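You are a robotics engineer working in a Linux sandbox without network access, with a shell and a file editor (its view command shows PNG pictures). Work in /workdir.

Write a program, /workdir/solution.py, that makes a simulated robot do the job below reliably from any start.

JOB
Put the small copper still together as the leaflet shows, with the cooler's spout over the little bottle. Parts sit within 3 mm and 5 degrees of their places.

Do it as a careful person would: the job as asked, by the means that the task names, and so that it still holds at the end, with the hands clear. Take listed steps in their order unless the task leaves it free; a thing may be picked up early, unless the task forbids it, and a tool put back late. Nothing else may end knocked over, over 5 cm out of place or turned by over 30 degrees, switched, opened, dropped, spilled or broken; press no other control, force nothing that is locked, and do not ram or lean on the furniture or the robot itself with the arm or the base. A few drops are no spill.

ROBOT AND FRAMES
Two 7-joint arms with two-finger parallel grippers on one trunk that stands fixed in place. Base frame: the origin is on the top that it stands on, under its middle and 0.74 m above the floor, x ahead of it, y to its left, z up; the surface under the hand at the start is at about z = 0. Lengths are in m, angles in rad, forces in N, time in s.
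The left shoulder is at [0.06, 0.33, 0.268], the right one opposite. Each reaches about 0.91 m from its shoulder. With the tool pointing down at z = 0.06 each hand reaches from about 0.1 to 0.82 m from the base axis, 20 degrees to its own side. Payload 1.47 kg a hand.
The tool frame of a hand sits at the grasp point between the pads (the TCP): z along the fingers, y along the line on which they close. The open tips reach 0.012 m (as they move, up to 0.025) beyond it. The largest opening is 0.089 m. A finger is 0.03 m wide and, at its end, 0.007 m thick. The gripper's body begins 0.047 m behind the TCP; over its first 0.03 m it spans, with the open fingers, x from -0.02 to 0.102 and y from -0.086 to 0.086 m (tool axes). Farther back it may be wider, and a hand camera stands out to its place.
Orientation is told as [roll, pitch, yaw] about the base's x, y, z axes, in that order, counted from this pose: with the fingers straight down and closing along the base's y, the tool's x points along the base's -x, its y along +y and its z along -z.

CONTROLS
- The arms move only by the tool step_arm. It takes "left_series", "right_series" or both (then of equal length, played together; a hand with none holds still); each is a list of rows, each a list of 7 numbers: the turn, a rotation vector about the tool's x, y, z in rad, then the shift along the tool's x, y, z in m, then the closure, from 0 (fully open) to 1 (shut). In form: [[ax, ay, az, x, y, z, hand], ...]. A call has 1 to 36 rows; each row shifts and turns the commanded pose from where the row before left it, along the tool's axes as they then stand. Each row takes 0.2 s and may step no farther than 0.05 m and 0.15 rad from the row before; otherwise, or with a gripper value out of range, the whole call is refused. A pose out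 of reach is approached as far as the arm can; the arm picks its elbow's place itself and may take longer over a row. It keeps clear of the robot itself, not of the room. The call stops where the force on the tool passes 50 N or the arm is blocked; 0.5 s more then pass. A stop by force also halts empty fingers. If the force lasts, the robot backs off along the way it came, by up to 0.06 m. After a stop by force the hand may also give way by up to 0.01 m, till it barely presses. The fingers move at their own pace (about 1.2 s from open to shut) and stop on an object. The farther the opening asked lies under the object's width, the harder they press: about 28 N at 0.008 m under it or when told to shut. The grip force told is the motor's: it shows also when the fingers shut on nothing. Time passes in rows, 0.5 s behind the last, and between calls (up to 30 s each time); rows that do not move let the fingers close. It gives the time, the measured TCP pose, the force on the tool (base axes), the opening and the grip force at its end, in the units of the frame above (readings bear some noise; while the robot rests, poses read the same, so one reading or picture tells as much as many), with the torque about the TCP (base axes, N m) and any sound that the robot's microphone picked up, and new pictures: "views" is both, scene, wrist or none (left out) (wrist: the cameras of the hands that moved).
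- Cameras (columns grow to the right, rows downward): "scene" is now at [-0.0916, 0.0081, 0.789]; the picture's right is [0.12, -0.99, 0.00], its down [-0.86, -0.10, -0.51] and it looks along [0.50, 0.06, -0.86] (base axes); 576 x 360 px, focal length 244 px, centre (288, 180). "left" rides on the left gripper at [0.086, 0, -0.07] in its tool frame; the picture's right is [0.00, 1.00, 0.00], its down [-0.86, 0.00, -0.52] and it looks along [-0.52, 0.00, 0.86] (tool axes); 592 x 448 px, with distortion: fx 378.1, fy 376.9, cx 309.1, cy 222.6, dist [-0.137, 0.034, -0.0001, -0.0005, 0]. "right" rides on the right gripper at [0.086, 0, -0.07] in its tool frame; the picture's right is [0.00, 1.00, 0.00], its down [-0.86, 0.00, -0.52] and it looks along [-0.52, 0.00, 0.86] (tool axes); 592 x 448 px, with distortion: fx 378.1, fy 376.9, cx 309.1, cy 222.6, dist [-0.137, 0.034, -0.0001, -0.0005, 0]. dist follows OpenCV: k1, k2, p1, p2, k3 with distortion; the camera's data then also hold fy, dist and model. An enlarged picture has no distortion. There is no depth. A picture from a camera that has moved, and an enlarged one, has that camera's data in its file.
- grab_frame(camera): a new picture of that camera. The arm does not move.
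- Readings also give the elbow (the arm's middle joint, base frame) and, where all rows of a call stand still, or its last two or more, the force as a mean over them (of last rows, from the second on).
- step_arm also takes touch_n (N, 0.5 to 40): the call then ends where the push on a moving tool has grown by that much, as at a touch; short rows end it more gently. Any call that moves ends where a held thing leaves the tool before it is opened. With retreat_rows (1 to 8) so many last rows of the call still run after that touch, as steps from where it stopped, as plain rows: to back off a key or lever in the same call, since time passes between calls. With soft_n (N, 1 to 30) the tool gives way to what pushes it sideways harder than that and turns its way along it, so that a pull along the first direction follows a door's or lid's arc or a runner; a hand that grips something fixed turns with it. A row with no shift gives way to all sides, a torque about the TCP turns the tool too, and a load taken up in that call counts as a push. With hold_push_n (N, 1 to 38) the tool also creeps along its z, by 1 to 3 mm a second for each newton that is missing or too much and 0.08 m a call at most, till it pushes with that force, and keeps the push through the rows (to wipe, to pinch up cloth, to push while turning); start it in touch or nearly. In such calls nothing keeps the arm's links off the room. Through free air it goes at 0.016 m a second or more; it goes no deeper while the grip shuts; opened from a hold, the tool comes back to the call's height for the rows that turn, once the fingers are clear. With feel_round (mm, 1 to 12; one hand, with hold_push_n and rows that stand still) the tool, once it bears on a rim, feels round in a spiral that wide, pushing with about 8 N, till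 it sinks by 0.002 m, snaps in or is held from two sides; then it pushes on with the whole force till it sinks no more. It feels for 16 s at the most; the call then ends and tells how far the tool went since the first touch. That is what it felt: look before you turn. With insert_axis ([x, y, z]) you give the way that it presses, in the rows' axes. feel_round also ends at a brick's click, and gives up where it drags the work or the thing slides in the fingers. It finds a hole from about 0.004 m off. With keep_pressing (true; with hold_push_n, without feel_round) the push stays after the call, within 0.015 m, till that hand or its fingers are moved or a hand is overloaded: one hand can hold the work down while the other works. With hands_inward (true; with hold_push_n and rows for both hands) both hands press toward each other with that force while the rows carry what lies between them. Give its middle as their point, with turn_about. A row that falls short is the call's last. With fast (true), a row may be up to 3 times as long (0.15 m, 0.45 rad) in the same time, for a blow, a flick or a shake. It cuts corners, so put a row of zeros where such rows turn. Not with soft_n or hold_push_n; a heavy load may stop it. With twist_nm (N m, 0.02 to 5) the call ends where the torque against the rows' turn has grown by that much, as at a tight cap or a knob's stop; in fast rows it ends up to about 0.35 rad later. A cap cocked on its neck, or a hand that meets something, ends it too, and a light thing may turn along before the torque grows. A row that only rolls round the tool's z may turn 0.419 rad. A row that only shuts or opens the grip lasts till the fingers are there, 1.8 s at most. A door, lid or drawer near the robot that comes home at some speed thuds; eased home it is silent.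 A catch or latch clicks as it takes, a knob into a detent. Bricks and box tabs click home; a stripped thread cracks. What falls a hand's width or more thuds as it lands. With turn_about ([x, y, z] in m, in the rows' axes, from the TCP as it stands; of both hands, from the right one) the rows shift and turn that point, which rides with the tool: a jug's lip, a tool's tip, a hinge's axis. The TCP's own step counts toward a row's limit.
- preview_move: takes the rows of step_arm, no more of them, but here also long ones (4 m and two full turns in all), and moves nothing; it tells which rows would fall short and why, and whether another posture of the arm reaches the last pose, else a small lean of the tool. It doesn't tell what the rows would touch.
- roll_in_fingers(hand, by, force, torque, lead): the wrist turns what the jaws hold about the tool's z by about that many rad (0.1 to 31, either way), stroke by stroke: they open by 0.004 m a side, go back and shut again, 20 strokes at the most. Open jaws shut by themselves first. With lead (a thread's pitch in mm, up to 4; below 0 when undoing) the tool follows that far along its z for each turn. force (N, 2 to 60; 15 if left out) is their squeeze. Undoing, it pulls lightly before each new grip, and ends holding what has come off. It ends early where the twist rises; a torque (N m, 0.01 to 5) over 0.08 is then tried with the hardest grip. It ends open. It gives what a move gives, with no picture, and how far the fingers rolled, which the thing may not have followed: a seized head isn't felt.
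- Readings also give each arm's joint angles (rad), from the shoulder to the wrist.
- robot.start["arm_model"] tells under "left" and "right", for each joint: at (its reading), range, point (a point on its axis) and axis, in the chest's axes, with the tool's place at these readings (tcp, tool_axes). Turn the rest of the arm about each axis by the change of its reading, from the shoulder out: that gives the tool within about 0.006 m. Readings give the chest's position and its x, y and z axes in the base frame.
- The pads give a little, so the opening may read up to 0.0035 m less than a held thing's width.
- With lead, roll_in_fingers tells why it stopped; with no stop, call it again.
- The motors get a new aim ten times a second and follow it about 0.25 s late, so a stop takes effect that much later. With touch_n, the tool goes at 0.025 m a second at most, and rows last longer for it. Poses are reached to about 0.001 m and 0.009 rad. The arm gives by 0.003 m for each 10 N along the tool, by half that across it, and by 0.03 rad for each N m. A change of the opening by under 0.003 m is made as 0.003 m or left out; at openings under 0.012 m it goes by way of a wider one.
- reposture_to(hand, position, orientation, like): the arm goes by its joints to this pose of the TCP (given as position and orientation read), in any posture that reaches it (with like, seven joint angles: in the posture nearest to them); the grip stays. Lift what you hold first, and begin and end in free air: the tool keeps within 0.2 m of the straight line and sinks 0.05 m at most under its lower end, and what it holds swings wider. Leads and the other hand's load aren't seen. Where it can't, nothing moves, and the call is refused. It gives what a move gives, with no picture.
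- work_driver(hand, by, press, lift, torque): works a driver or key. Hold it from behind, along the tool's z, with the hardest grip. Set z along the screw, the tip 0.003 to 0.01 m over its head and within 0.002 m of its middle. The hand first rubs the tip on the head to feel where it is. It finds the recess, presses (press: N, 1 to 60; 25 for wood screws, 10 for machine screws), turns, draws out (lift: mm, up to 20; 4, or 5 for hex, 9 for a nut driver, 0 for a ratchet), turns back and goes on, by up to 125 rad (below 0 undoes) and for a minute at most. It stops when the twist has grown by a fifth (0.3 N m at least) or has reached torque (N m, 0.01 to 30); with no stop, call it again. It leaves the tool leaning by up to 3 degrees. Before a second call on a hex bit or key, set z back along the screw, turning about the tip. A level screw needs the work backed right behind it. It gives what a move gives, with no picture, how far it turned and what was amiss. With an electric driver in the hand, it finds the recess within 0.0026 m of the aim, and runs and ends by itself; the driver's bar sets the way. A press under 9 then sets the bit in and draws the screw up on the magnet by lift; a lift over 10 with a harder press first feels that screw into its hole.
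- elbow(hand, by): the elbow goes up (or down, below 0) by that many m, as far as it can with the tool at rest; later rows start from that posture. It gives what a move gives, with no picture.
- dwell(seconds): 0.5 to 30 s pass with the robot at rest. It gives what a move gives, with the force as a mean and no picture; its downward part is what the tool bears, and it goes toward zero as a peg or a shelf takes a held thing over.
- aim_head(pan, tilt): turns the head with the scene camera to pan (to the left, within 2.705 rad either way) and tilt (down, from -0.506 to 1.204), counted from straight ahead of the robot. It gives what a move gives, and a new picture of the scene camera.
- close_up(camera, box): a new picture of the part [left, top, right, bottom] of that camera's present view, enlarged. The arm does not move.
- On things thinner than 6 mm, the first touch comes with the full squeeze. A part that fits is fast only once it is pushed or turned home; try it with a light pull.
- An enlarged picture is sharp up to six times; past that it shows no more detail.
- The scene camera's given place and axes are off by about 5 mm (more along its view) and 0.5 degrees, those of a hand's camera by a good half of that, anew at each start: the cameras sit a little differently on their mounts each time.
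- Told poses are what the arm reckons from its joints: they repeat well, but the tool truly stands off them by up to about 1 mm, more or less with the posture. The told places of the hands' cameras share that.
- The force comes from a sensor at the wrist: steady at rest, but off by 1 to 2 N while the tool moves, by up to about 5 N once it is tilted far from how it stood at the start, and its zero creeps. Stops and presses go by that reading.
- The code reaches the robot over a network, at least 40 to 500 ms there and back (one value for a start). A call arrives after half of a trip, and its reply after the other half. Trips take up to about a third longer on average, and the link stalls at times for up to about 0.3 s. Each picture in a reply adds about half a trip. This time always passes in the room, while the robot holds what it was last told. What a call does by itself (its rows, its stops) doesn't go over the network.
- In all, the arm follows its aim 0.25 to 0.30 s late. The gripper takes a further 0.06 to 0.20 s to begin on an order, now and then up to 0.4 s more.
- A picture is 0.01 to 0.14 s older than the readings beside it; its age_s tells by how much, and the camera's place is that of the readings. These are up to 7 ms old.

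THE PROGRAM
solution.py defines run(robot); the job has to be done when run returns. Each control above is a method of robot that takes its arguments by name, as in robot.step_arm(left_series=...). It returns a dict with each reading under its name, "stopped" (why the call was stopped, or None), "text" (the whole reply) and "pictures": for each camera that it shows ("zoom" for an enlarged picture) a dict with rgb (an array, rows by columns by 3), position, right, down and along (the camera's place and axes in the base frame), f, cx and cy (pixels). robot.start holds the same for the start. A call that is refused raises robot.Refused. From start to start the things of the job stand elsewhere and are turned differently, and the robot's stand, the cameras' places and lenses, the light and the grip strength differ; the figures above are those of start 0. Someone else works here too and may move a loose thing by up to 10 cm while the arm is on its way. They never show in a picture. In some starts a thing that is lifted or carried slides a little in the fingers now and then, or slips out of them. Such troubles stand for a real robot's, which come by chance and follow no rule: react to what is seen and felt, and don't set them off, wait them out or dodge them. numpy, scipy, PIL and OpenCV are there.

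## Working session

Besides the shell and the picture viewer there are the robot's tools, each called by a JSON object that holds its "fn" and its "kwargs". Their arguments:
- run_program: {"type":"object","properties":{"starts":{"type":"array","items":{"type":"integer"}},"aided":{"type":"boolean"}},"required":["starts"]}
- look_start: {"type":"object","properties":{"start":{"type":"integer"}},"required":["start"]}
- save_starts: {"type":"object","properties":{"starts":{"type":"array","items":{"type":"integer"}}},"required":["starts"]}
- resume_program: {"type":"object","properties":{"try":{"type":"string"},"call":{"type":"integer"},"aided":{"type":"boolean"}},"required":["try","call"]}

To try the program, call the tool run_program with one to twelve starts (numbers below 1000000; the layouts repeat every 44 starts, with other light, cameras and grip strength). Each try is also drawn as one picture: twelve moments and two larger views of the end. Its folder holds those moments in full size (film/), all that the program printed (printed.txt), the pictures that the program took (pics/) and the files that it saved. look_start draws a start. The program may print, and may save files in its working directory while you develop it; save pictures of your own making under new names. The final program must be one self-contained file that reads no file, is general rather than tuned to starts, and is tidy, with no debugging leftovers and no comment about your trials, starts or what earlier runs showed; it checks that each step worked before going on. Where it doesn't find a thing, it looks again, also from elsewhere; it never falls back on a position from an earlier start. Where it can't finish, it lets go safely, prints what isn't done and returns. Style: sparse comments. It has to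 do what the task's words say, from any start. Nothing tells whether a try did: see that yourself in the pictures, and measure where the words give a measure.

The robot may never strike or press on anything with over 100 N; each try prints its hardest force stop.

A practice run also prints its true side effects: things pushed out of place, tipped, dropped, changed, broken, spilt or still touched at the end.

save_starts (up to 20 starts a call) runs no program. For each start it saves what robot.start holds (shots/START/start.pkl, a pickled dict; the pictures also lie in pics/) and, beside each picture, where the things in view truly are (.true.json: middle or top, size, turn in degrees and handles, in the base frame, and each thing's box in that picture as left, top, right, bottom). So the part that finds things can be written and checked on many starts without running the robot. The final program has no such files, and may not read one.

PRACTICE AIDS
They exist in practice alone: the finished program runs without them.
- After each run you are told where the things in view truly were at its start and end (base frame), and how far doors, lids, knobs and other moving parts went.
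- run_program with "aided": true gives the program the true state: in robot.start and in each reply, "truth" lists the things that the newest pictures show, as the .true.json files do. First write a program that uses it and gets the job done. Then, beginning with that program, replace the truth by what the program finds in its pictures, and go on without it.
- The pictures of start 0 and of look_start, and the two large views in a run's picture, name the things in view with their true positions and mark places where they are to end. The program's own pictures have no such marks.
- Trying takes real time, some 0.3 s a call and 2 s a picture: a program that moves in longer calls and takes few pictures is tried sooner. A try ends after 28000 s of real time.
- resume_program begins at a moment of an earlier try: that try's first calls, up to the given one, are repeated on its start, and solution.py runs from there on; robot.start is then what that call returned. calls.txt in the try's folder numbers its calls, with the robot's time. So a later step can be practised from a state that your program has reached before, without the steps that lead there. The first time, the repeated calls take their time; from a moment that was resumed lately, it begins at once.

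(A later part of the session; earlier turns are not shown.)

```bash
cd /workdir && cat src/c_edges.py src/d_search.py
```

```text
# ---------------------------------------------------------------- pictures and edge fitting

PAINTS = "cbkuvw"
GAMMA = 2.2
LINEAR = ((np.arange(256, dtype=np.float32) + 10) / 255) ** GAMMA


class View:
    """An undistorted picture, with the camera's pose and the things known to stand in front of it."""

    def __init__(self, camera, picture, mount, masks=()):
        self.camera, self.picture, self.mount, self.masks = camera, picture, mount, list(masks)
        self.rgb = np.asarray(picture["rgb"], np.uint8)
        self.told = frame(picture["position"], Rotation.from_matrix(
            np.array([picture["right"], picture["down"], picture["along"]]).T).as_matrix())
        self.f, self.centre = picture["f"], np.array([picture["cx"], picture["cy"]]) - 0.5
        self.size = np.array(self.rgb.shape[1::-1])
        self.cache = {}

    @property
    def pose(self):
        offset, seat = self.mount[self.camera]
        return shifted(self.told @ seat, offset)

    @property
    def eye(self):
        return self.pose[:3, 3]

    def remounted(self, mount):
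        view = copy(self)
        view.mount = mount
        return view

    def masked(self, *things):
        return View(self.camera, self.picture, self.mount, self.masks + list(things))

    def pixels(self, local):
        return self.centre + self.f * local[..., :2] / np.maximum(local[..., 2:], 1e-3)

    def project(self, points):
        return self.pixels(apply(inverse(self.pose), points))

    def contains(self, pixels, margin=0):
        return np.all((pixels >= margin) & (pixels <= self.size - 1 - margin), -1)

    def on_plane(self, pixels, height):
        rays = np.concatenate([(pixels - self.centre) / self.f, np.ones_like(pixels[..., :1])], -1)
        rays = rays @ self.pose[:3, :3].T
        return self.eye + rays * (height - self.eye[2]) / np.minimum(rays[..., 2:], -1e-3)

    def smooth(self, sigma):
        return cv2.GaussianBlur(self.rgb.astype(np.float32), (0, 0), sigma)

    def linear(self, sigma):
        """The smoothed picture in linear light, where bright things don't look larger than they are."""
        return cv2.GaussianBlur(LINEAR[self.rgb], (0, 0), sigma)

    @cached_property
    def clear(self):
        """1 where the picture shows the table or things on it, 0 where a mask covers them."""
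        mask = np.ones(self.rgb.shape[:2], np.uint8)
        for shape, pose in self.masks:
            for solid in shape.solids:
                balls = Shape(solid).balls
                local = apply(inverse(self.pose) @ pose, balls[:, :3])
                front = local[:, 2] > balls[:, 3] + 0.01
                pixels, radii = self.pixels(local[front]), 2 + 1.2 * self.f * balls[front, 3] / local[front, 2]
                for pixel, radius in zip(pixels, radii):
                    cv2.circle(mask, pixel.astype(int), int(radius), 0, -1)
                if front.any() and not isinstance(solid, Balls):
                    cv2.fillConvexPoly(mask, cv2.convexHull(pixels.astype(np.int32)), 0)
        return mask

    def paints(self):
        """How much each pixel looks like each paint, judged against the wood around it."""
        spots = self.on_plane(lattice(np.arange(0, self.size[0], 4), np.arange(0, self.size[1], 4)), 0)
        table = np.all(np.abs(spots[..., :2] - (0.3, 0.05)) < (0.3, 0.55), -1).T & (self.clear[::4, ::4] > 0)
        wood = np.median(self.rgb[::4, ::4][table | (table.mean() < 0.05)], axis=0).astype(np.float32)
        red, light, blue = np.moveaxis(np.log((self.smooth(0.7) + 8) / (wood + 8)), -1, 0)
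        red, blue = red - light, blue - light
        warm = red + 0.25 * light
        copper = ramp(warm, 0.1, 0.25)
        lavender = ramp(blue, 0.35, 0.65) * ramp(red, -0.3, -0.1) * ramp(-light, 0, 0.5)
        return dict(c=copper, v=lavender, u=ramp(blue - red, 0.95, 1.15),
                    b=ramp(0.3 * light - blue, 0.1, 0.3) * ramp(-warm, -0.35, -0.2),
                    k=ramp(-light, 0.6, 1.1) * (1 - copper), p=ramp(blue - red, 0.35, 0.55) * ramp(light, -0.1, 0.2))

    def slopes(self):
        """Edge strength of each pixel, for edges that run in each of eight directions."""
        image = self.smooth(0.9)
        dx, dy = (cv2.Sobel(image, -1, *order, ksize=1) for order in ((1, 0), (0, 1)))
        across = np.array([np.linalg.norm(dy * np.cos(a) - dx * np.sin(a), axis=-1)
                           for a in np.arange(8, dtype=np.float32) * np.pi / 8])
        strength = np.maximum(across - 1.5 * np.roll(across, 4, 0), 0) / (4 + 0.06 * np.linalg.norm(image, axis=-1))
        return strength ** 2 / (strength ** 2 + 1)

    def layers(self, blur):
        """Edge and paint maps in one stack, with edges widened by blur pixels and an empty border."""
        if not self.cache:
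            paints = self.paints()
            maps = [*self.slopes(), *(paints[c] for c in PAINTS[:-1]), np.ones_like(self.clear)]
            self.cache[0] = np.array([255 * layer for layer in maps]).astype(np.uint8)
        if blur not in self.cache:
            stack = self.cache[0].copy()
            kernel = cv2.getStructuringElement(cv2.MORPH_ELLIPSE, (2 * (blur // 2) + 1,) * 2)
            stack[:8] = [cv2.GaussianBlur(cv2.dilate(slope, kernel), (0, 0), 0.5 * blur) for slope in stack[:8]]
            self.cache[blur] = np.pad(stack * self.clear, ((0, 0), (1, 1), (1, 1)))
        return self.cache[blur]

    def hidden(self, points, others=()):
        out = np.zeros(len(points), bool)
        for shape, pose in self.masks + list(others):
            back = inverse(pose)
            out |= shape.blocks(apply(back, points), apply(back, self.eye))
        return out


def nudge(x):
    return frame(x[:3], rot(x[3:6]))


def visible_edges(view, shape, pose, others, count):
    """Points on a shape's edges that a view shows, with their tangents, in the shape's frame."""
    eye = apply(inverse(pose), view.eye)
    points, tangents, outward = shape.edges(eye, min(shape.radius, 0.15) * 12 / count)
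    keep = view.contains(view.project(apply(pose, points)), 4)
    points, tangents, lifted = points[keep], tangents[keep], (points + 0.7 * MM * outward)[keep]
    keep = ~shape.blocks(lifted, eye)
    keep[keep] = ~view.hidden(apply(pose, lifted[keep]), others)
    return points[keep], tangents[keep]


def edge_profiles(view, pixels, normals, step, half):
    """How strongly the colour changes across each edge point, at 2 * half + 1 offsets along its normal."""
    offsets = np.arange(-half - 1, half + 2) * step
    image = view.linear(0.7 if step < 1.5 else 1.2 if step < 3 else 2.0)
    line = pixels[:, None] + offsets[:, None] * normals[:, None]
    strips = []
    for side in (-1.5, 0, 1.5):
        at = (line + side * step * normals[:, None, ::-1] * [1, -1]).astype(np.float32)
        strips.append(cv2.remap(image, at[..., 0], at[..., 1], cv2.INTER_LINEAR, borderMode=cv2.BORDER_REPLICATE))
    mean = np.mean(strips, axis=0)
    across = np.linalg.norm(mean[:, 2:] - mean[:, :-2], axis=-1)
    lengthwise = np.linalg.norm(strips[2] - strips[0], axis=-1)[:, 1:-1]
    level = cv2.blur(np.linalg.norm(mean[:, 1:-1], axis=-1), (2 * int(6 / step) + 1, 1))
    return np.maximum(across - 0.5 * lengthwise, 0) / (level * (0.11 + 0.028 * level ** (-1 / GAMMA)))


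def align(sights, spread, reaches, prior=None, start=None, count=300):
    """Adjusts parameters until modelled edges lie on edges in the pictures.

    sights(x) lists (view, shape, pose, other things in the way) for parameters x. spread is how far each may be off,
    reaches how far (m) each round searches, and prior pulls them to zero. Returns x and the share of edges found
    in each sight.
    """
    spread = np.asarray(spread, float)
    x = np.zeros(len(spread)) if start is None else np.array(start, float)
    pull = 1 / np.asarray(10 * spread if prior is None else prior, float)
    random = np.random.default_rng(0)
    half, support = 12, np.zeros(len(sights(x)))
    for reach in reaches:
        trials = [sights(x + 0.02 * d) for d in np.diag(spread)]
        jacobians, profiles, steps, owners = [], [], [], []
        for i, (view, shape, pose, others) in enumerate(sights(x)):
            points, tangents = visible_edges(view, shape, pose, others, count)
            if len(points) < 5:
                continue
            world = apply(pose, points)
            pixels = view.project(world)
            normals = unit(view.project(apply(pose, points + 1e-4 * tangents)) - pixels)[:, ::-1] * [1, -1]
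            step = max(0.5, reach * view.f / np.linalg.norm(world - view.eye, axis=-1).mean() / half)
            moved = [trial[i][0].project(apply(trial[i][2], points)) - pixels for trial in trials]
            jacobians.append(np.sum(np.array(moved) * normals, -1).T / (0.02 * spread) / step)
            profiles.append(edge_profiles(view, pixels, normals, step, half))
            steps.append(np.full(len(points), step))
            owners.append(np.full(len(points), i))
        if sum(map(len, steps)) < 20:
            return x, 0 * support
        jacobian, profile, step, owner = map(np.concatenate, (jacobians, profiles, steps, owners))
        padded = np.pad(profile, ((0, 0), (1, 1)), constant_values=np.inf)
        before, after = padded[:, :-2], padded[:, 2:]
        peak = (profile > before) & (profile >= after)
        strength = np.where(peak, profile ** 2 / (profile ** 2 + 1), 0)
        with np.errstate(invalid="ignore", divide="ignore"):
            vertex = (after - before) / (4 * profile - 2 * before - 2 * after)
        place = np.arange(-half, half + 1) + np.where(peak, vertex, 0)
        change = np.zeros(len(x))
        if reach > 1.5 * MM:
            change = consensus(strength, jacobian, spread * reach / reaches[0], x, pull, random)
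        for width in (2.0, 1.5, 1.0, 1.0, 1.0):
            error = place - (jacobian @ change)[:, None]
            weight = strength * np.exp(-0.5 * (error / width) ** 2)
            weight /= weight.sum(1, keepdims=True) + 0.15
            trust = weight.sum(1) * 0.1 / width ** 2
            normal = jacobian.T @ (trust[:, None] * jacobian) + np.diag(pull ** 2)
            change += np.linalg.solve(normal, jacobian.T @ (np.sum(weight * error, 1) * 0.1 / width ** 2)
                                      - pull ** 2 * (x + change))
        x += change
        error = (place - (jacobian @ change)[:, None]) * step[:, None]
        found = np.max(strength * np.exp(-0.5 * (error / 1.2) ** 2), 1)
        support = np.bincount(owner, found, len(support)) / (np.bincount(owner, None, len(support)) + 5)
    return x, support


def consensus(strength, jacobian, spread, x, pull, random):
    """The change of parameters that most edge points agree on, by narrowing random search."""
    half = strength.shape[1] // 2
    chosen = random.permutation(len(strength))[:500]
    strength, jacobian = strength[chosen].astype(np.float32), jacobian[chosen]
    mean, scatter = np.zeros(len(x)), np.diag(spread ** 2)
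    for width in (2.0, 1.6, 1.3, 1.0, 1.0):
        table = np.pad(cv2.GaussianBlur(strength, (9, 1), width), ((0, 0), (1, 1)))
        changes = random.multivariate_normal(mean, scatter, 600, method="cholesky")
        changes[0] = mean
        cells = np.clip(np.rint(changes @ jacobian.T).astype(int) + half + 1, 0, 2 * half + 2)
        score = table[np.arange(len(table)), cells].mean(1) * width - 0.002 * np.sum(((x + changes) * pull) ** 2, 1)
        best = changes[np.argsort(-score)[:25]]
        mean, scatter = best[:6].mean(0), 0.8 * np.atleast_2d(np.cov(best.T)) + 0.1 * scatter
    return mean


def fit_pose(shape, pose, views, spread, reaches, others=(), prior=None, pivot=None):
    """Refines a pose from views. spread (3 shifts, 3 turns) is in the axes of pivot, the shape's middle by default."""
    pivot = frame(apply(pose, shape.middle)) if pivot is None else pivot
    spread = np.asarray(spread, float)
    free = np.diag(spread)[spread > 0] > 0
    within = inverse(pivot) @ pose

    def placed(x):
        return pivot @ nudge(x @ free) @ within

    x, support = align(lambda x: [(view, shape, placed(x), others) for view in views], free @ spread, reaches,
                       None if prior is None else free @ np.asarray(prior, float))
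    return placed(x), support


# ---------------------------------------------------------------- searching for parts

RIM, INSIDE, OUTSIDE = 60, 40, 24
STEP = np.radians(10)


@lru_cache(None)
def template(shape, polar, azimuth):
    """What a shape looks like from one side: edge points with tangents, painted points and points just beside it."""
    toward = np.sin(polar * STEP) * around(azimuth * STEP) + np.cos(polar * STEP) * UP
    eye = shape.middle + 0.4 * toward
    points, tangents, outward = shape.edges(eye, shape.radius / 12)
    keep = ~shape.blocks(points + 0.7 * MM * outward, eye)
    span = np.linspace(-1.2, 1.2, 30) * shape.radius
    rays = unit(shape.middle + lattice(span, span, [0]).reshape(-1, 3) @ swing(UP, toward).T - eye)
    depth, nearest = np.full(len(rays), 0.4 - shape.radius), np.full(len(rays), np.inf)
    passing = np.zeros_like(rays)
    for _ in range(30):
        spots = eye + depth[:, None] * rays
        gap = shape.distance(spots)
        passing[gap < nearest], nearest = spots[gap < nearest], np.minimum(gap, nearest)
        depth += np.clip(gap, 0, 0.02)
    inside = passing[nearest < 0.5 * MM]
    inside = inside[shape.colour(inside) != "w"]
    outside = passing[(nearest > 2.5 * MM) & (nearest < 8 * MM)]

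    def some(rows, count):
        return rows[np.random.default_rng(0).permutation(max(count, len(rows)))[:count] % len(rows)]

    inside = some(inside if len(inside) else points, INSIDE)
    return (np.concatenate([some(points[keep], RIM), inside, some(outside, OUTSIDE)]).astype(np.float32),
            some(tangents[keep], RIM).astype(np.float32), np.array([PAINTS.index(c) for c in shape.colour(inside)]))


def likeness(part, shape, poses, views, blur, others=()):
    """How well each pose of a shape explains the edges and colours in the views, and how much of it they show."""
    total, shown = np.zeros(len(poses)), np.zeros(len(poses))
    for view in views:
        local = inverse(view.pose) @ poses
        near = np.flatnonzero(view.contains(view.pixels(apply(local, shape.middle[None])[:, 0]), -20))
        if not len(near):
            continue
        local = local[near]
        toward = unit(inverse(local)[:, :3, 3] - shape.middle)
        polar, azimuth = np.rint(angle_between(toward, UP) / STEP), np.rint(heading(toward) / STEP)
        if len(shape.solids) == 1:
            local, azimuth = local @ spin(heading(toward)), 0 * azimuth
        keys, index = np.unique(polar + 1j * azimuth, return_inverse=True)
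        points, tangents, paints = (np.array(rows)[index] for rows in
                                    zip(*[template(shape, key.real, key.imag) for key in keys]))
        local = local.astype(np.float32)
        points, tangents = apply(local, points), tangents @ np.swapaxes(local[:, :3, :3], 1, 2)
        flat = points[..., :2] / np.maximum(points[..., 2:], 0.01)
        direction = np.rint(heading(tangents[..., :2] - flat[:, :RIM] * tangents[..., 2:]) * 8 / np.pi).astype(int) % 8
        column, row = (np.clip(flat[..., i] * view.f + (view.centre[i] + 1.5), 0, view.size[i] + 1).astype(int)
                       for i in (0, 1))
        stack = view.layers(blur).reshape(14, -1)
        cells = row * (view.size[0] + 2) + column
        if others:
            cells[view.hidden(apply(view.pose, points.reshape(-1, 3)), others).reshape(cells.shape)] = 0
        rim, inside, outside = np.split(cells, [RIM, RIM + INSIDE], axis=1)
        spill = np.max([stack[8 + PAINTS.index(c)][outside] for c in part.paints], axis=0)
        total[near] += (stack[direction, rim].mean(1) + 0.5 * stack[8 + paints, inside].mean(1)
                        - 0.4 * spill.mean(1)) / 255
        shown[near] += stack[-1][cells].mean(1) / 255
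    return total / (shown + 0.25), shown


def spout_likeness(pose, views):
    spout, values = COOLER.shape.solids[1], []
    for view in views:
        eye = apply(inverse(pose), view.eye)
        points, tangents, _ = spout.edges(eye, 1.5 * MM)
        pixels = view.project(apply(pose, points))
        keep = view.contains(pixels) & ~COOLER.body.blocks(points, eye)
        direction = np.rint(heading(view.project(apply(pose, points + MM * tangents)) - pixels) * 8 / np.pi)
        column, row = (pixels[keep] + 1.5).astype(int).T
        stack = view.layers(2)
        values.append([stack[direction[keep].astype(int) % 8, row, column].sum(), stack[-1, row, column].sum()])
    found, shown = np.sum(values, axis=0)
    return found / (shown + 255 * 20)


def hole_likeness(pose, views):
    """How plainly the views show the drum's twelve air holes. They lie a little above its middle."""
    total = 0
    for view in views:
        angles = heading(apply(inverse(pose), view.eye)) + np.linspace(-1.05, 1.05, 60)
        ring = apply(pose, 0.029 * around(angles) + 0.031 * UP)
        pixels = view.project(ring)
        if view.contains(pixels).all() and not view.hidden(ring).any():
            grey = map_coordinates(np.log(view.smooth(0.8).mean(-1) + 8), pixels.T[::-1], order=1)
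            total += abs(np.hanning(60) * (grey - grey.mean()) @ np.exp(12j * angles))
    return total


def hints(part, views, count, region):
    """Places on the table where the views show a part's colours."""
    spots = lattice(*[np.arange(a, b, 0.005) for a, b in region.T], [0.02, 0.04, 0.06])
    total, shown = np.zeros(spots.shape[:3]), np.zeros(spots.shape[:3])
    for view in views:
        stack = view.layers(4)
        paint = stack[[8 + PAINTS.index(c) for c in part.hue]].max(0)
        column, row = np.moveaxis(np.clip(view.project(spots) + 1.5, 0, view.size + 1).astype(int), -1, 0)
        total += paint[row, column] / 255
        shown += stack[-1][row, column] / 255
    size = part.body.radius / 0.005
    share = total / (shown + 0.5)
    heat = (gaussian_filter(share, (0.4 * size,) * 2 + (0,)) - 0.7 * gaussian_filter(share, (size,) * 2 + (0,))).max(-1)
    peaks = np.flatnonzero((heat == maximum_filter(heat, 7)) & (heat > 0.03))
    return spots[:, :, 0].reshape(-1, 3)[peaks[np.argsort(-heat.flat[peaks])[:count]]]


def changed_places(before, after, count):
    """Places on the table where two views from the same place differ the most."""
    a, b = (np.log(view.smooth(1.5) + 8) for view in (before, after))
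    change = np.linalg.norm(a - b - np.median(a - b, axis=(0, 1)), axis=-1) * before.clear * after.clear
    spots = after.on_plane(lattice(*map(np.arange, after.size)), 0.03).transpose(1, 0, 2)
    heat = gaussian_filter(np.minimum(change, 0.5), 6) * np.all(np.abs(spots[..., :2] - (0.3, 0)) < (0.4, 0.7), -1)
    peaks = np.flatnonzero((heat == maximum_filter(heat, 25)) & (heat > 0.1))
    return spots.reshape(-1, 3)[peaks[np.argsort(-heat.flat[peaks])[:count]]]


def anneal(rate, poses, shift, turn, settle, random):
    """Climbs from a crowd of poses to the best few that differ. rate(poses, blur) scores them."""
    poses = settle(poses)
    scores, starts = rate(poses, 4), []
    while len(starts) < 4 and scores.max() > -1:
        starts.append(poses[scores.argmax()])
        scores[angle_between(poses[:, :3, 2], starts[-1][:3, 2]) < 0.6] = -1
    best = np.repeat(np.array(starts)[:, None], 4, axis=1)
    for scale, blur in ((1, 4), (0.7, 4), (0.5, 2), (0.35, 2), (0.25, 1), (0.15, 1)):
        crowd = np.tile(best, (1, 20, 1, 1))
        noise = random.normal(size=(2, crowd.size // 16, 3)) * scale * (np.arange(crowd.size // 16) % 80 >= 4)[:, None]
        flat = crowd.reshape(-1, 4, 4)
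        flat = settle(frame(flat[:, :3, 3] + noise[0] * shift, rot(noise[1] * turn) @ flat[:, :3, :3]))
        scores = rate(flat, blur).reshape(len(best), -1)
        order = np.argsort(-scores, axis=1)[:, :4]
        best = np.take_along_axis(flat.reshape(crowd.shape), order[..., None, None], axis=1)
    order = np.argsort(-scores.max(1))
    return best[order, 0], scores.max(1)[order]


def rested(shape, poses, ground):
    """The poses lowered or raised until the shape rests on the ground, a function of position."""
    points = apply(poses, shape.balls[:, :3])
    return shifted(poses, np.outer(np.max(ground(points) - points[..., 2] + shape.balls[:, 3], axis=1), UP))


def figure(part):
    """What the search goes by. The cooler's spout is looked for afterward."""
    return part.body if part is COOLER else part.shape


def end_for_end(part, pose):
    middle = part.body.middle - 8 * MM * UP * (part is COOLER)
    return pose @ frame(middle, rot([np.pi, 0, 0])) @ frame(-middle)


def oddness(pose):
    """A handicap for standing upside down: it is rare, and a plain underside matches too easily."""
    return 0.35 * (pose[2, 2] < -0.8)


def search_near(part, spot, views, ground, random):
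    """The best poses of a part that rests near a spot, with their scores."""
    shape, count = figure(part), 8000 if part is PIPE else 2800
    if part is PIPE:
        angles = random.normal(0, [0, 0.15, 0.3], (count, 3)) * random.uniform(0, 2, (count, 1)) + [0, np.pi / 2, 0]
        angles += np.column_stack([random.uniform(0, 7, count), np.zeros(count), random.choice([-1.5, 1.5], count)])
        axes = Rotation.from_euler("ZYZ", angles).as_matrix()
    else:
        lean = random.choice([0, 0, 0.4, 0.4, 0.8, 1.2, 1.57, 1.57, 1.57, 2, 2, 3], count)
        axes = rot(random.normal(lean, 0.08)[:, None] * around(random.uniform(0, 7, count)))
    centred = frame(-shape.middle)
    scatter = random.normal(size=(count, 3)) * (0.6 if part is PIPE else 0.17) * shape.radius

    def rate(poses, blur):
        return likeness(part, shape, poses @ centred, views, blur)[0]

    def settle(poses):
        return rested(shape, poses @ centred, ground) @ inverse(centred)

    poses, scores = anneal(rate, frame(spot + scatter, axes), 3 * MM, 0.15, settle, random)
    return list(zip(scores, poses @ centred))


def search_about(part, pose, views, random):
    """The best poses of a part near a given one, on whatever it may rest, with their scores."""
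    shape = figure(part)
    centred = frame(-shape.middle)
    noise = random.normal(size=(2, 1500, 3)) * random.uniform(0, 1, (1500, 1))
    crowd = frame(apply(pose, shape.middle) + 0.012 * noise[0], rot(0.3 * noise[1]) @ pose[:3, :3])
    poses, scores = anneal(lambda poses, blur: likeness(part, shape, poses @ centred, views, blur)[0],
                           crowd, 3 * MM, 0.1, lambda poses: poses, random)
    return list(zip(scores, poses @ centred))
```

View /workdir/runs/028_start49/film.png

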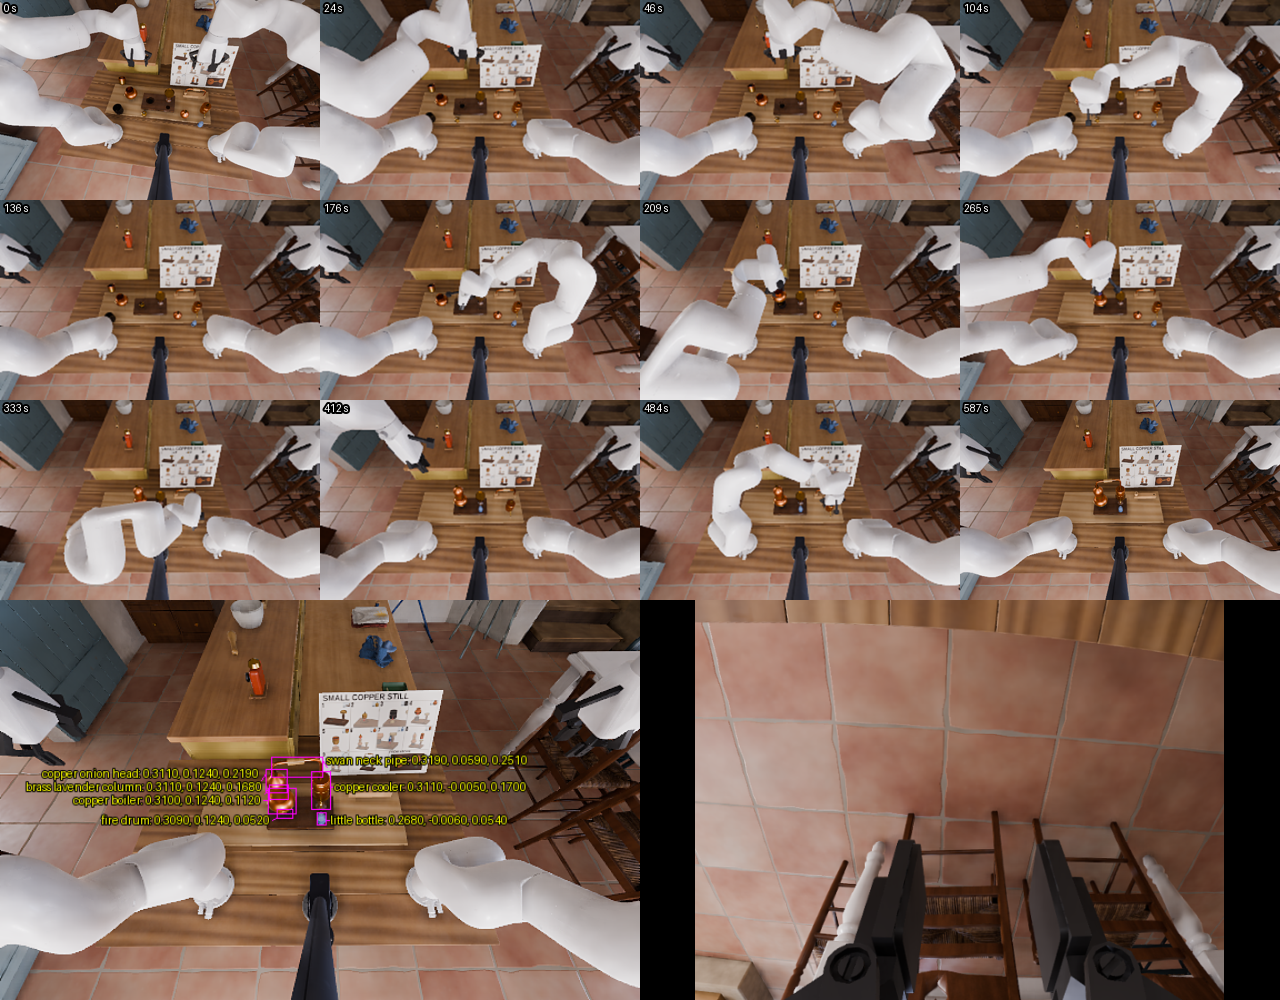

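```bash
cd /workdir; df -h . | tail -1; du -sh runs; grep -hE "PUT burner|refine .* burner" runs/028_start49/log.txt runs/028_start63/log.txt | cut -c1-200
```

```text
/dev/vda        252G  6.8G   75G   9% /
4.8G	runs
 227  27   refine #9 burner sup 0.47 0.47 (205.5 150.5 12.0) tilt 0.0 to -26 moved [-0.2 -0.2  0. ] mm [-0. -0. -0.] deg  |err [ 0.5  0.5 -0.3] tilt 0 yaw -2.0
 278  43   refine #12 burner sup 0.65 0.70 (311.2 124.8 18.0) tilt 0.0 to -178 moved [ 0.7 -0.2 -0.8] mm [0.2 0.4 0. ] deg  |err [ 0.2  0.8 -0.3] tilt 0 yaw -2.0
 278  43 PUT burner True misfit 0.21 [ 0.5 -0.4  0. ] mm [0.  0.  0.2] deg
 277  27   refine #9 burner sup 0.49 0.54 (181.2 242.5 7.8) tilt 28.7 to -180 moved [-1.1 -0.6  0.3] mm [-0.2  1.1 -0.1] deg  |err [-1.2 -0.6  0.8] tilt 29 yaw 145.0
 337  44   refine #12 burner sup 0.39 0.52 (244.5 319.0 12.0) tilt 0.0 to -179 moved [-0.  -0.4 -0.6] mm [ 0.1 -0.3 -0. ] deg  |err [-0.5 -0.  -0.3] tilt 0 yaw -151.0
 337  44 PUT burner True misfit 68.46 [-65.3 194.6  -6. ] mm [-0.  -0.  59.9] deg
 357  48   refine #15 burner sup 0.61 0.53 (245.3 318.5 12.0) tilt 0.0 to -71 moved [ 0.8 -0.5  0. ] mm [ 0. -0. -0.] deg  |err [ 0.3 -0.5 -0.3] tilt 0 yaw -151.0
 412  64   refine #18 burner sup 0.75 0.75 (310.6 124.7 18.0) tilt 0.0 to 113 moved [-0.   0.4  0.6] mm [ 0.3  0.1 -0. ] deg  |err [-0.4 -0.3 -0.3] tilt 0 yaw -165.0
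 412  64 PUT burner True misfit 0.28 [0.8 0.3 0. ] mm [-0.   0.  44.9] deg
```

{"fn": "run_program", "kwargs": {"starts": [88,47,48,50,51,53,55,56], "aided": true}}

```text
start 88: the program ran to its end; ended at 1672 s after 751 calls; force stops 0; side effects: al drum on the floor; al base was pushed out of place; picture: runs/029_start88/film.png
truly, at the start (base frame, m): spirit burner middle [0.528, 0.315, 0.017], turned 97.0 degrees; fire drum middle [0.223, 0.342, 0.035], turned 36.0 degrees; copper boiler middle [0.512, 0.156, 0.048], turned -85.0 degrees; brass lavender column middle [0.477, 0.056, 0.038], turned 112.0 degrees; copper onion head middle [0.328, -0.201, 0.049], turned 138.0 degrees; little bottle middle [0.2, -0.256, 0.014], turned 87.0 degrees; copper cooler middle [0.313, -0.3, 0.06], turned -90.0 degrees; swan neck pipe middle [0.44, -0.235, 0.061], turned -90.0 degrees; still leaflet middle [0.619, -0.303, 0.133], turned -88.0 degrees; still stand middle [0.355, 0.015, 0.072], turned -90.0 degrees; still board middle [0.365, 0.015, 0.032], turned -90.0 degrees
truly, at the end (base frame, m): spirit burner middle [0.383, 0.105, 0.04], turned 178.0 degrees; fire drum middle [2.936, 1.12, -0.711], turned 7.0 degrees; copper boiler middle [0.443, 0.264, 0.054], turned 6.0 degrees; brass lavender column middle [0.417, 0.324, 0.038], turned -174.0 degrees; copper onion head middle [0.343, 0.488, 0.024], turned -154.0 degrees; little bottle middle [0.2, -0.257, 0.014], turned 88.0 degrees; copper cooler middle [0.313, -0.3, 0.06], turned -90.0 degrees; swan neck pipe middle [0.44, -0.235, 0.061], turned -90.0 degrees
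truly, parts that move: fruit cabinet fifth third drawer slides from 0 (shut) to 296 (open) mm: 0 at the start, 0 to 0 on the way, 0 at the end; egg timer dial turns from 0 (shut) to 300 (open) degrees: 0 at the start, 0 to 0 on the way, 0 at the end
Stopped: the drum won't go into place. Not in place: drum, boiler, column, head, bottle, cooler, pipe.

start 47: the program ran to its end; ended at 505 s after 245 calls; force stops 0; side effects: none; picture: runs/029_start47/film.png
truly, at the start (base frame, m): spirit burner middle [0.46, 0.138, 0.034], turned -31.0 degrees; fire drum middle [0.292, 0.439, 0.036], turned 2.0 degrees; copper boiler middle [0.448, 0.256, 0.054], turned 165.0 degrees; brass lavender column middle [0.223, 0.275, 0.033], turned 3.0 degrees; copper onion head middle [0.266, -0.113, 0.049], turned 41.0 degrees; little bottle middle [0.29, -0.18, 0.042], turned -90.0 degrees; copper cooler middle [0.313, -0.25, 0.06], turned -90.0 degrees; swan neck pipe middle [0.44, -0.185, 0.061], turned -90.0 degrees; still stand middle [0.355, 0.065, 0.072], turned -90.0 degrees; still board middle [0.365, 0.065, 0.032], turned -90.0 degrees; still leaflet middle [0.624, -0.24, 0.133], turned -87.0 degrees
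truly, at the end (base frame, m): spirit burner middle [0.36, 0.125, 0.04], turned -38.0 degrees; fire drum middle [0.361, 0.126, 0.052], turned 3.0 degrees; copper boiler middle [0.361, 0.125, 0.112], turned 171.0 degrees; brass lavender column middle [0.361, 0.126, 0.168], turned -98.0 degrees; copper onion head middle [0.361, 0.125, 0.219], turned 39.0 degrees; little bottle middle [0.319, -0.005, 0.054], turned -58.0 degrees; copper cooler middle [0.36, -0.004, 0.17], turned -91.0 degrees; swan neck pipe middle [0.368, 0.06, 0.251], turned -83.0 degrees
truly, parts that move: fruit cabinet fifth third drawer slides from 0 (shut) to 296 (open) mm: 0 at the start, 0 to 0 on the way, 0 at the end
The still is assembled.

start 48: the program ran to its end; ended at 667 s after 277 calls; force stops 0; side effects: none; picture: runs/029_start48/film.png
truly, at the start (base frame, m): spirit burner middle [0.22, 0.236, 0.034], turned 57.0 degrees; fire drum middle [0.208, 0.347, 0.04], turned 35.0 degrees; copper boiler middle [0.37, 0.205, 0.054], turned -90.0 degrees; brass lavender column middle [0.349, 0.3, 0.038], turned 68.0 degrees; copper onion head middle [0.099, -0.024, 0.024], turned 31.0 degrees; little bottle middle [0.168, -0.263, 0.03], turned -75.0 degrees; copper cooler middle [0.263, -0.3, 0.06], turned -90.0 degrees; swan neck pipe middle [0.39, -0.235, 0.061], turned -90.0 degrees; still stand middle [0.305, 0.015, 0.072], turned -90.0 degrees; still leaflet middle [0.571, -0.273, 0.133], turned -86.0 degrees; still board middle [0.315, 0.015, 0.032], turned -90.0 degrees
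truly, at the end (base frame, m): spirit burner middle [0.31, 0.076, 0.04], turned 59.0 degrees; fire drum middle [0.31, 0.075, 0.052], turned 34.0 degrees; copper boiler middle [0.31, 0.075, 0.112], turned -84.0 degrees; brass lavender column middle [0.311, 0.075, 0.168], turned 68.0 degrees; copper onion head middle [0.31, 0.075, 0.219], turned -135.0 degrees; little bottle middle [0.268, -0.055, 0.054], turned 45.0 degrees; copper cooler middle [0.31, -0.054, 0.17], turned -91.0 degrees; swan neck pipe middle [0.318, 0.01, 0.251], turned -82.0 degrees
truly, parts that move: fruit cabinet fifth third drawer slides from 0 (shut) to 296 (open) mm: 0 at the start, 0 to 0 on the way, 0 at the end
The still is assembled.

start 50: the program ran to its end; ended at 753 s after 384 calls; force stops 0; side effects: none; picture: runs/029_start50/film.png
truly, at the start (base frame, m): spirit burner middle [0.394, 0.273, 0.034], turned 105.0 degrees; fire drum middle [0.27, 0.429, 0.04], turned 40.0 degrees; copper boiler middle [0.513, 0.279, 0.048], turned -82.0 degrees; brass lavender column middle [0.242, 0.286, 0.038], turned -43.0 degrees; copper onion head middle [0.268, -0.065, 0.049], turned 97.0 degrees; little bottle middle [0.195, -0.097, 0.03], turned 112.0 degrees; copper cooler middle [0.313, -0.2, 0.06], turned -90.0 degrees; swan neck pipe middle [0.44, -0.135, 0.061], turned -90.0 degrees; still stand middle [0.355, 0.115, 0.072], turned -90.0 degrees; still board middle [0.365, 0.115, 0.032], turned -90.0 degrees; still leaflet middle [0.632, -0.124, 0.133], turned -89.0 degrees
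truly, at the end (base frame, m): spirit burner middle [0.361, 0.175, 0.04], turned 96.0 degrees; fire drum middle [0.361, 0.175, 0.052], turned 43.0 degrees; copper boiler middle [0.361, 0.174, 0.112], turned -45.0 degrees; brass lavender column middle [0.362, 0.175, 0.168], turned -21.0 degrees; copper onion head middle [0.362, 0.175, 0.219], turned 98.0 degrees; little bottle middle [0.319, 0.045, 0.054], turned 109.0 degrees; copper cooler middle [0.36, 0.045, 0.17], turned -90.0 degrees; swan neck pipe middle [0.37, 0.11, 0.251], turned -83.0 degrees
truly, parts that move: egg timer dial turns from 0 (shut) to 300 (open) degrees: 0 at the start, 0 to 0 on the way, 0 at the end; fruit cabinet fifth third drawer slides from 0 (shut) to 296 (open) mm: 0 at the start, 0 to 0 on the way, 0 at the end
The still is assembled.

start 51: the program ran to its end; ended at 661 s after 330 calls; force stops 0; side effects: none; picture: runs/029_start51/film.png
truly, at the start (base frame, m): spirit burner middle [0.256, 0.255, 0.034], turned 113.0 degrees; fire drum middle [0.193, 0.359, 0.028], turned -114.0 degrees; copper boiler middle [0.463, 0.289, 0.054], turned 88.0 degrees; brass lavender column middle [0.455, 0.398, 0.038], turned -176.0 degrees; copper onion head middle [0.263, -0.042, 0.049], turned -90.0 degrees; little bottle middle [0.212, -0.184, 0.03], turned 90.0 degrees; copper cooler middle [0.313, -0.2, 0.06], turned -90.0 degrees; swan neck pipe middle [0.44, -0.135, 0.061], turned -90.0 degrees; still stand middle [0.355, 0.115, 0.072], turned -90.0 degrees; still leaflet middle [0.611, -0.108, 0.133], turned -90.0 degrees; still board middle [0.365, 0.115, 0.032], turned -90.0 degrees
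truly, at the end (base frame, m): fire drum middle [0.36, 0.175, 0.052], turned 155.0 degrees; copper boiler middle [0.359, 0.175, 0.112], turned 85.0 degrees; brass lavender column middle [0.359, 0.174, 0.168], turned 175.0 degrees; copper onion head middle [0.359, 0.174, 0.219], turned -97.0 degrees; little bottle middle [0.318, 0.045, 0.054], turned 152.0 degrees; copper cooler middle [0.361, 0.044, 0.17], turned -90.0 degrees; swan neck pipe middle [0.369, 0.109, 0.251], turned -82.0 degrees
truly, parts that move: fruit cabinet fifth third drawer slides from 0 (shut) to 296 (open) mm: 0 at the start, 0 to 0 on the way, 0 at the end
The still is assembled.

start 53: the program ran to its end; ended at 618 s after 286 calls; force stops 0; side effects: none; picture: runs/029_start53/film.png
truly, at the start (base frame, m): spirit burner middle [0.225, 0.255, 0.034], turned 73.0 degrees; fire drum middle [0.232, 0.449, 0.034], turned -106.0 degrees; copper boiler middle [0.464, 0.259, 0.048], turned 39.0 degrees; brass lavender column middle [0.42, 0.393, 0.038], turned -147.0 degrees; copper onion head middle [0.255, -0.105, 0.049], turned -90.0 degrees; little bottle middle [0.21, -0.187, 0.042], turned 14.0 degrees; copper cooler middle [0.263, -0.25, 0.06], turned -90.0 degrees; swan neck pipe middle [0.39, -0.185, 0.061], turned -90.0 degrees; still leaflet middle [0.57, -0.152, 0.133], turned -89.0 degrees; still stand middle [0.305, 0.065, 0.072], turned -90.0 degrees; still board middle [0.315, 0.065, 0.032], turned -90.0 degrees
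truly, at the end (base frame, m): fire drum middle [0.311, 0.124, 0.052], turned -141.0 degrees; copper boiler middle [0.31, 0.124, 0.112], turned 79.0 degrees; brass lavender column middle [0.31, 0.124, 0.168], turned -146.0 degrees; copper onion head middle [0.309, 0.124, 0.219], turned -90.0 degrees; little bottle middle [0.269, -0.005, 0.054], turned 86.0 degrees; copper cooler middle [0.309, -0.005, 0.17], turned -90.0 degrees; swan neck pipe middle [0.317, 0.06, 0.251], turned -83.0 degrees
truly, parts that move: egg timer dial turns from 0 (shut) to 300 (open) degrees: 0 at the start, 0 to 0 on the way, 0 at the end; fruit cabinet fifth third drawer slides from 0 (shut) to 296 (open) mm: 0 at the start, 0 to 0 on the way, 0 at the end
The still is assembled.

start 55: the program ran to its end; ended at 756 s after 304 calls; force stops 0; side effects: none; picture: runs/029_start55/film.png
truly, at the start (base frame, m): spirit burner middle [0.477, 0.157, 0.034], turned 110.0 degrees; fire drum middle [0.227, 0.375, 0.036], turned -165.0 degrees; copper boiler middle [0.467, 0.264, 0.054], turned 39.0 degrees; brass lavender column middle [0.43, 0.397, 0.038], turned -90.0 degrees; copper onion head middle [0.247, -0.104, 0.049], turned 113.0 degrees; little bottle middle [0.197, -0.235, 0.014], turned 83.0 degrees; copper cooler middle [0.313, -0.25, 0.06], turned -90.0 degrees; swan neck pipe middle [0.44, -0.185, 0.061], turned -90.0 degrees; still stand middle [0.355, 0.065, 0.072], turned -90.0 degrees; still board middle [0.365, 0.065, 0.032], turned -90.0 degrees; still leaflet middle [0.613, -0.254, 0.133], turned -92.0 degrees
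truly, at the end (base frame, m): spirit burner middle [0.36, 0.125, 0.04], turned 102.0 degrees; fire drum middle [0.36, 0.124, 0.052], turned 94.0 degrees; copper boiler middle [0.361, 0.124, 0.112], turned 37.0 degrees; brass lavender column middle [0.361, 0.125, 0.168], turned -92.0 degrees; copper onion head middle [0.361, 0.125, 0.219], turned 110.0 degrees; little bottle middle [0.319, -0.006, 0.054], turned 81.0 degrees; copper cooler middle [0.36, -0.004, 0.17], turned -90.0 degrees; swan neck pipe middle [0.369, 0.06, 0.251], turned -83.0 degrees
truly, parts that move: egg timer dial turns from 0 (shut) to 300 (open) degrees: 0 at the start, 0 to 0 on the way, 0 at the end; fruit cabinet fifth third drawer slides from 0 (shut) to 296 (open) mm: 0 at the start, 0 to 0 on the way, 0 at the end
The still is assembled.

start 56: the program ran to its end; ended at 1874 s after 916 calls; force stops 0; side effects: none; picture: runs/029_start56/film.png
truly, at the start (base frame, m): spirit burner middle [0.265, 0.321, 0.034], turned -173.0 degrees; copper boiler middle [0.405, 0.313, 0.054], turned 69.0 degrees; brass lavender column middle [0.409, 0.447, 0.038], turned 36.0 degrees; copper onion head middle [0.28, -0.076, 0.049], turned -163.0 degrees; little bottle middle [0.17, -0.121, 0.03], turned -20.0 degrees; copper cooler middle [0.263, -0.2, 0.06], turned -90.0 degrees; swan neck pipe middle [0.39, -0.135, 0.061], turned -90.0 degrees; still leaflet middle [0.564, -0.148, 0.133], turned -90.0 degrees; still stand middle [0.305, 0.115, 0.072], turned -90.0 degrees; still board middle [0.315, 0.115, 0.032], turned -90.0 degrees; egg timer dial middle [0.85, 0.338, 0.184], turned to 0.0 degrees (shut 0.0, open 300.0)
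truly, at the end (base frame, m): fire drum middle [0.311, 0.176, 0.052], turned -127.0 degrees; copper boiler middle [0.31, 0.175, 0.112], turned 62.0 degrees; brass lavender column middle [0.311, 0.175, 0.168], turned 36.0 degrees; copper onion head middle [0.31, 0.176, 0.219], turned -164.0 degrees; little bottle middle [0.269, 0.045, 0.054], turned -22.0 degrees; copper cooler middle [0.31, 0.045, 0.17], turned -91.0 degrees; swan neck pipe middle [0.318, 0.11, 0.251], turned -83.0 degrees
truly, parts that move: egg timer dial turns from 0 (shut) to 300 (open) degrees: 0 at the start, 0 to 0 on the way, 0 at the end; fruit cabinet fifth third drawer slides from 0 (shut) to 296 (open) mm: 0 at the start, 0 to 0 on the way, 0 at the end
Stopped: the bottle won't go into place. Not in place: bottle.
```

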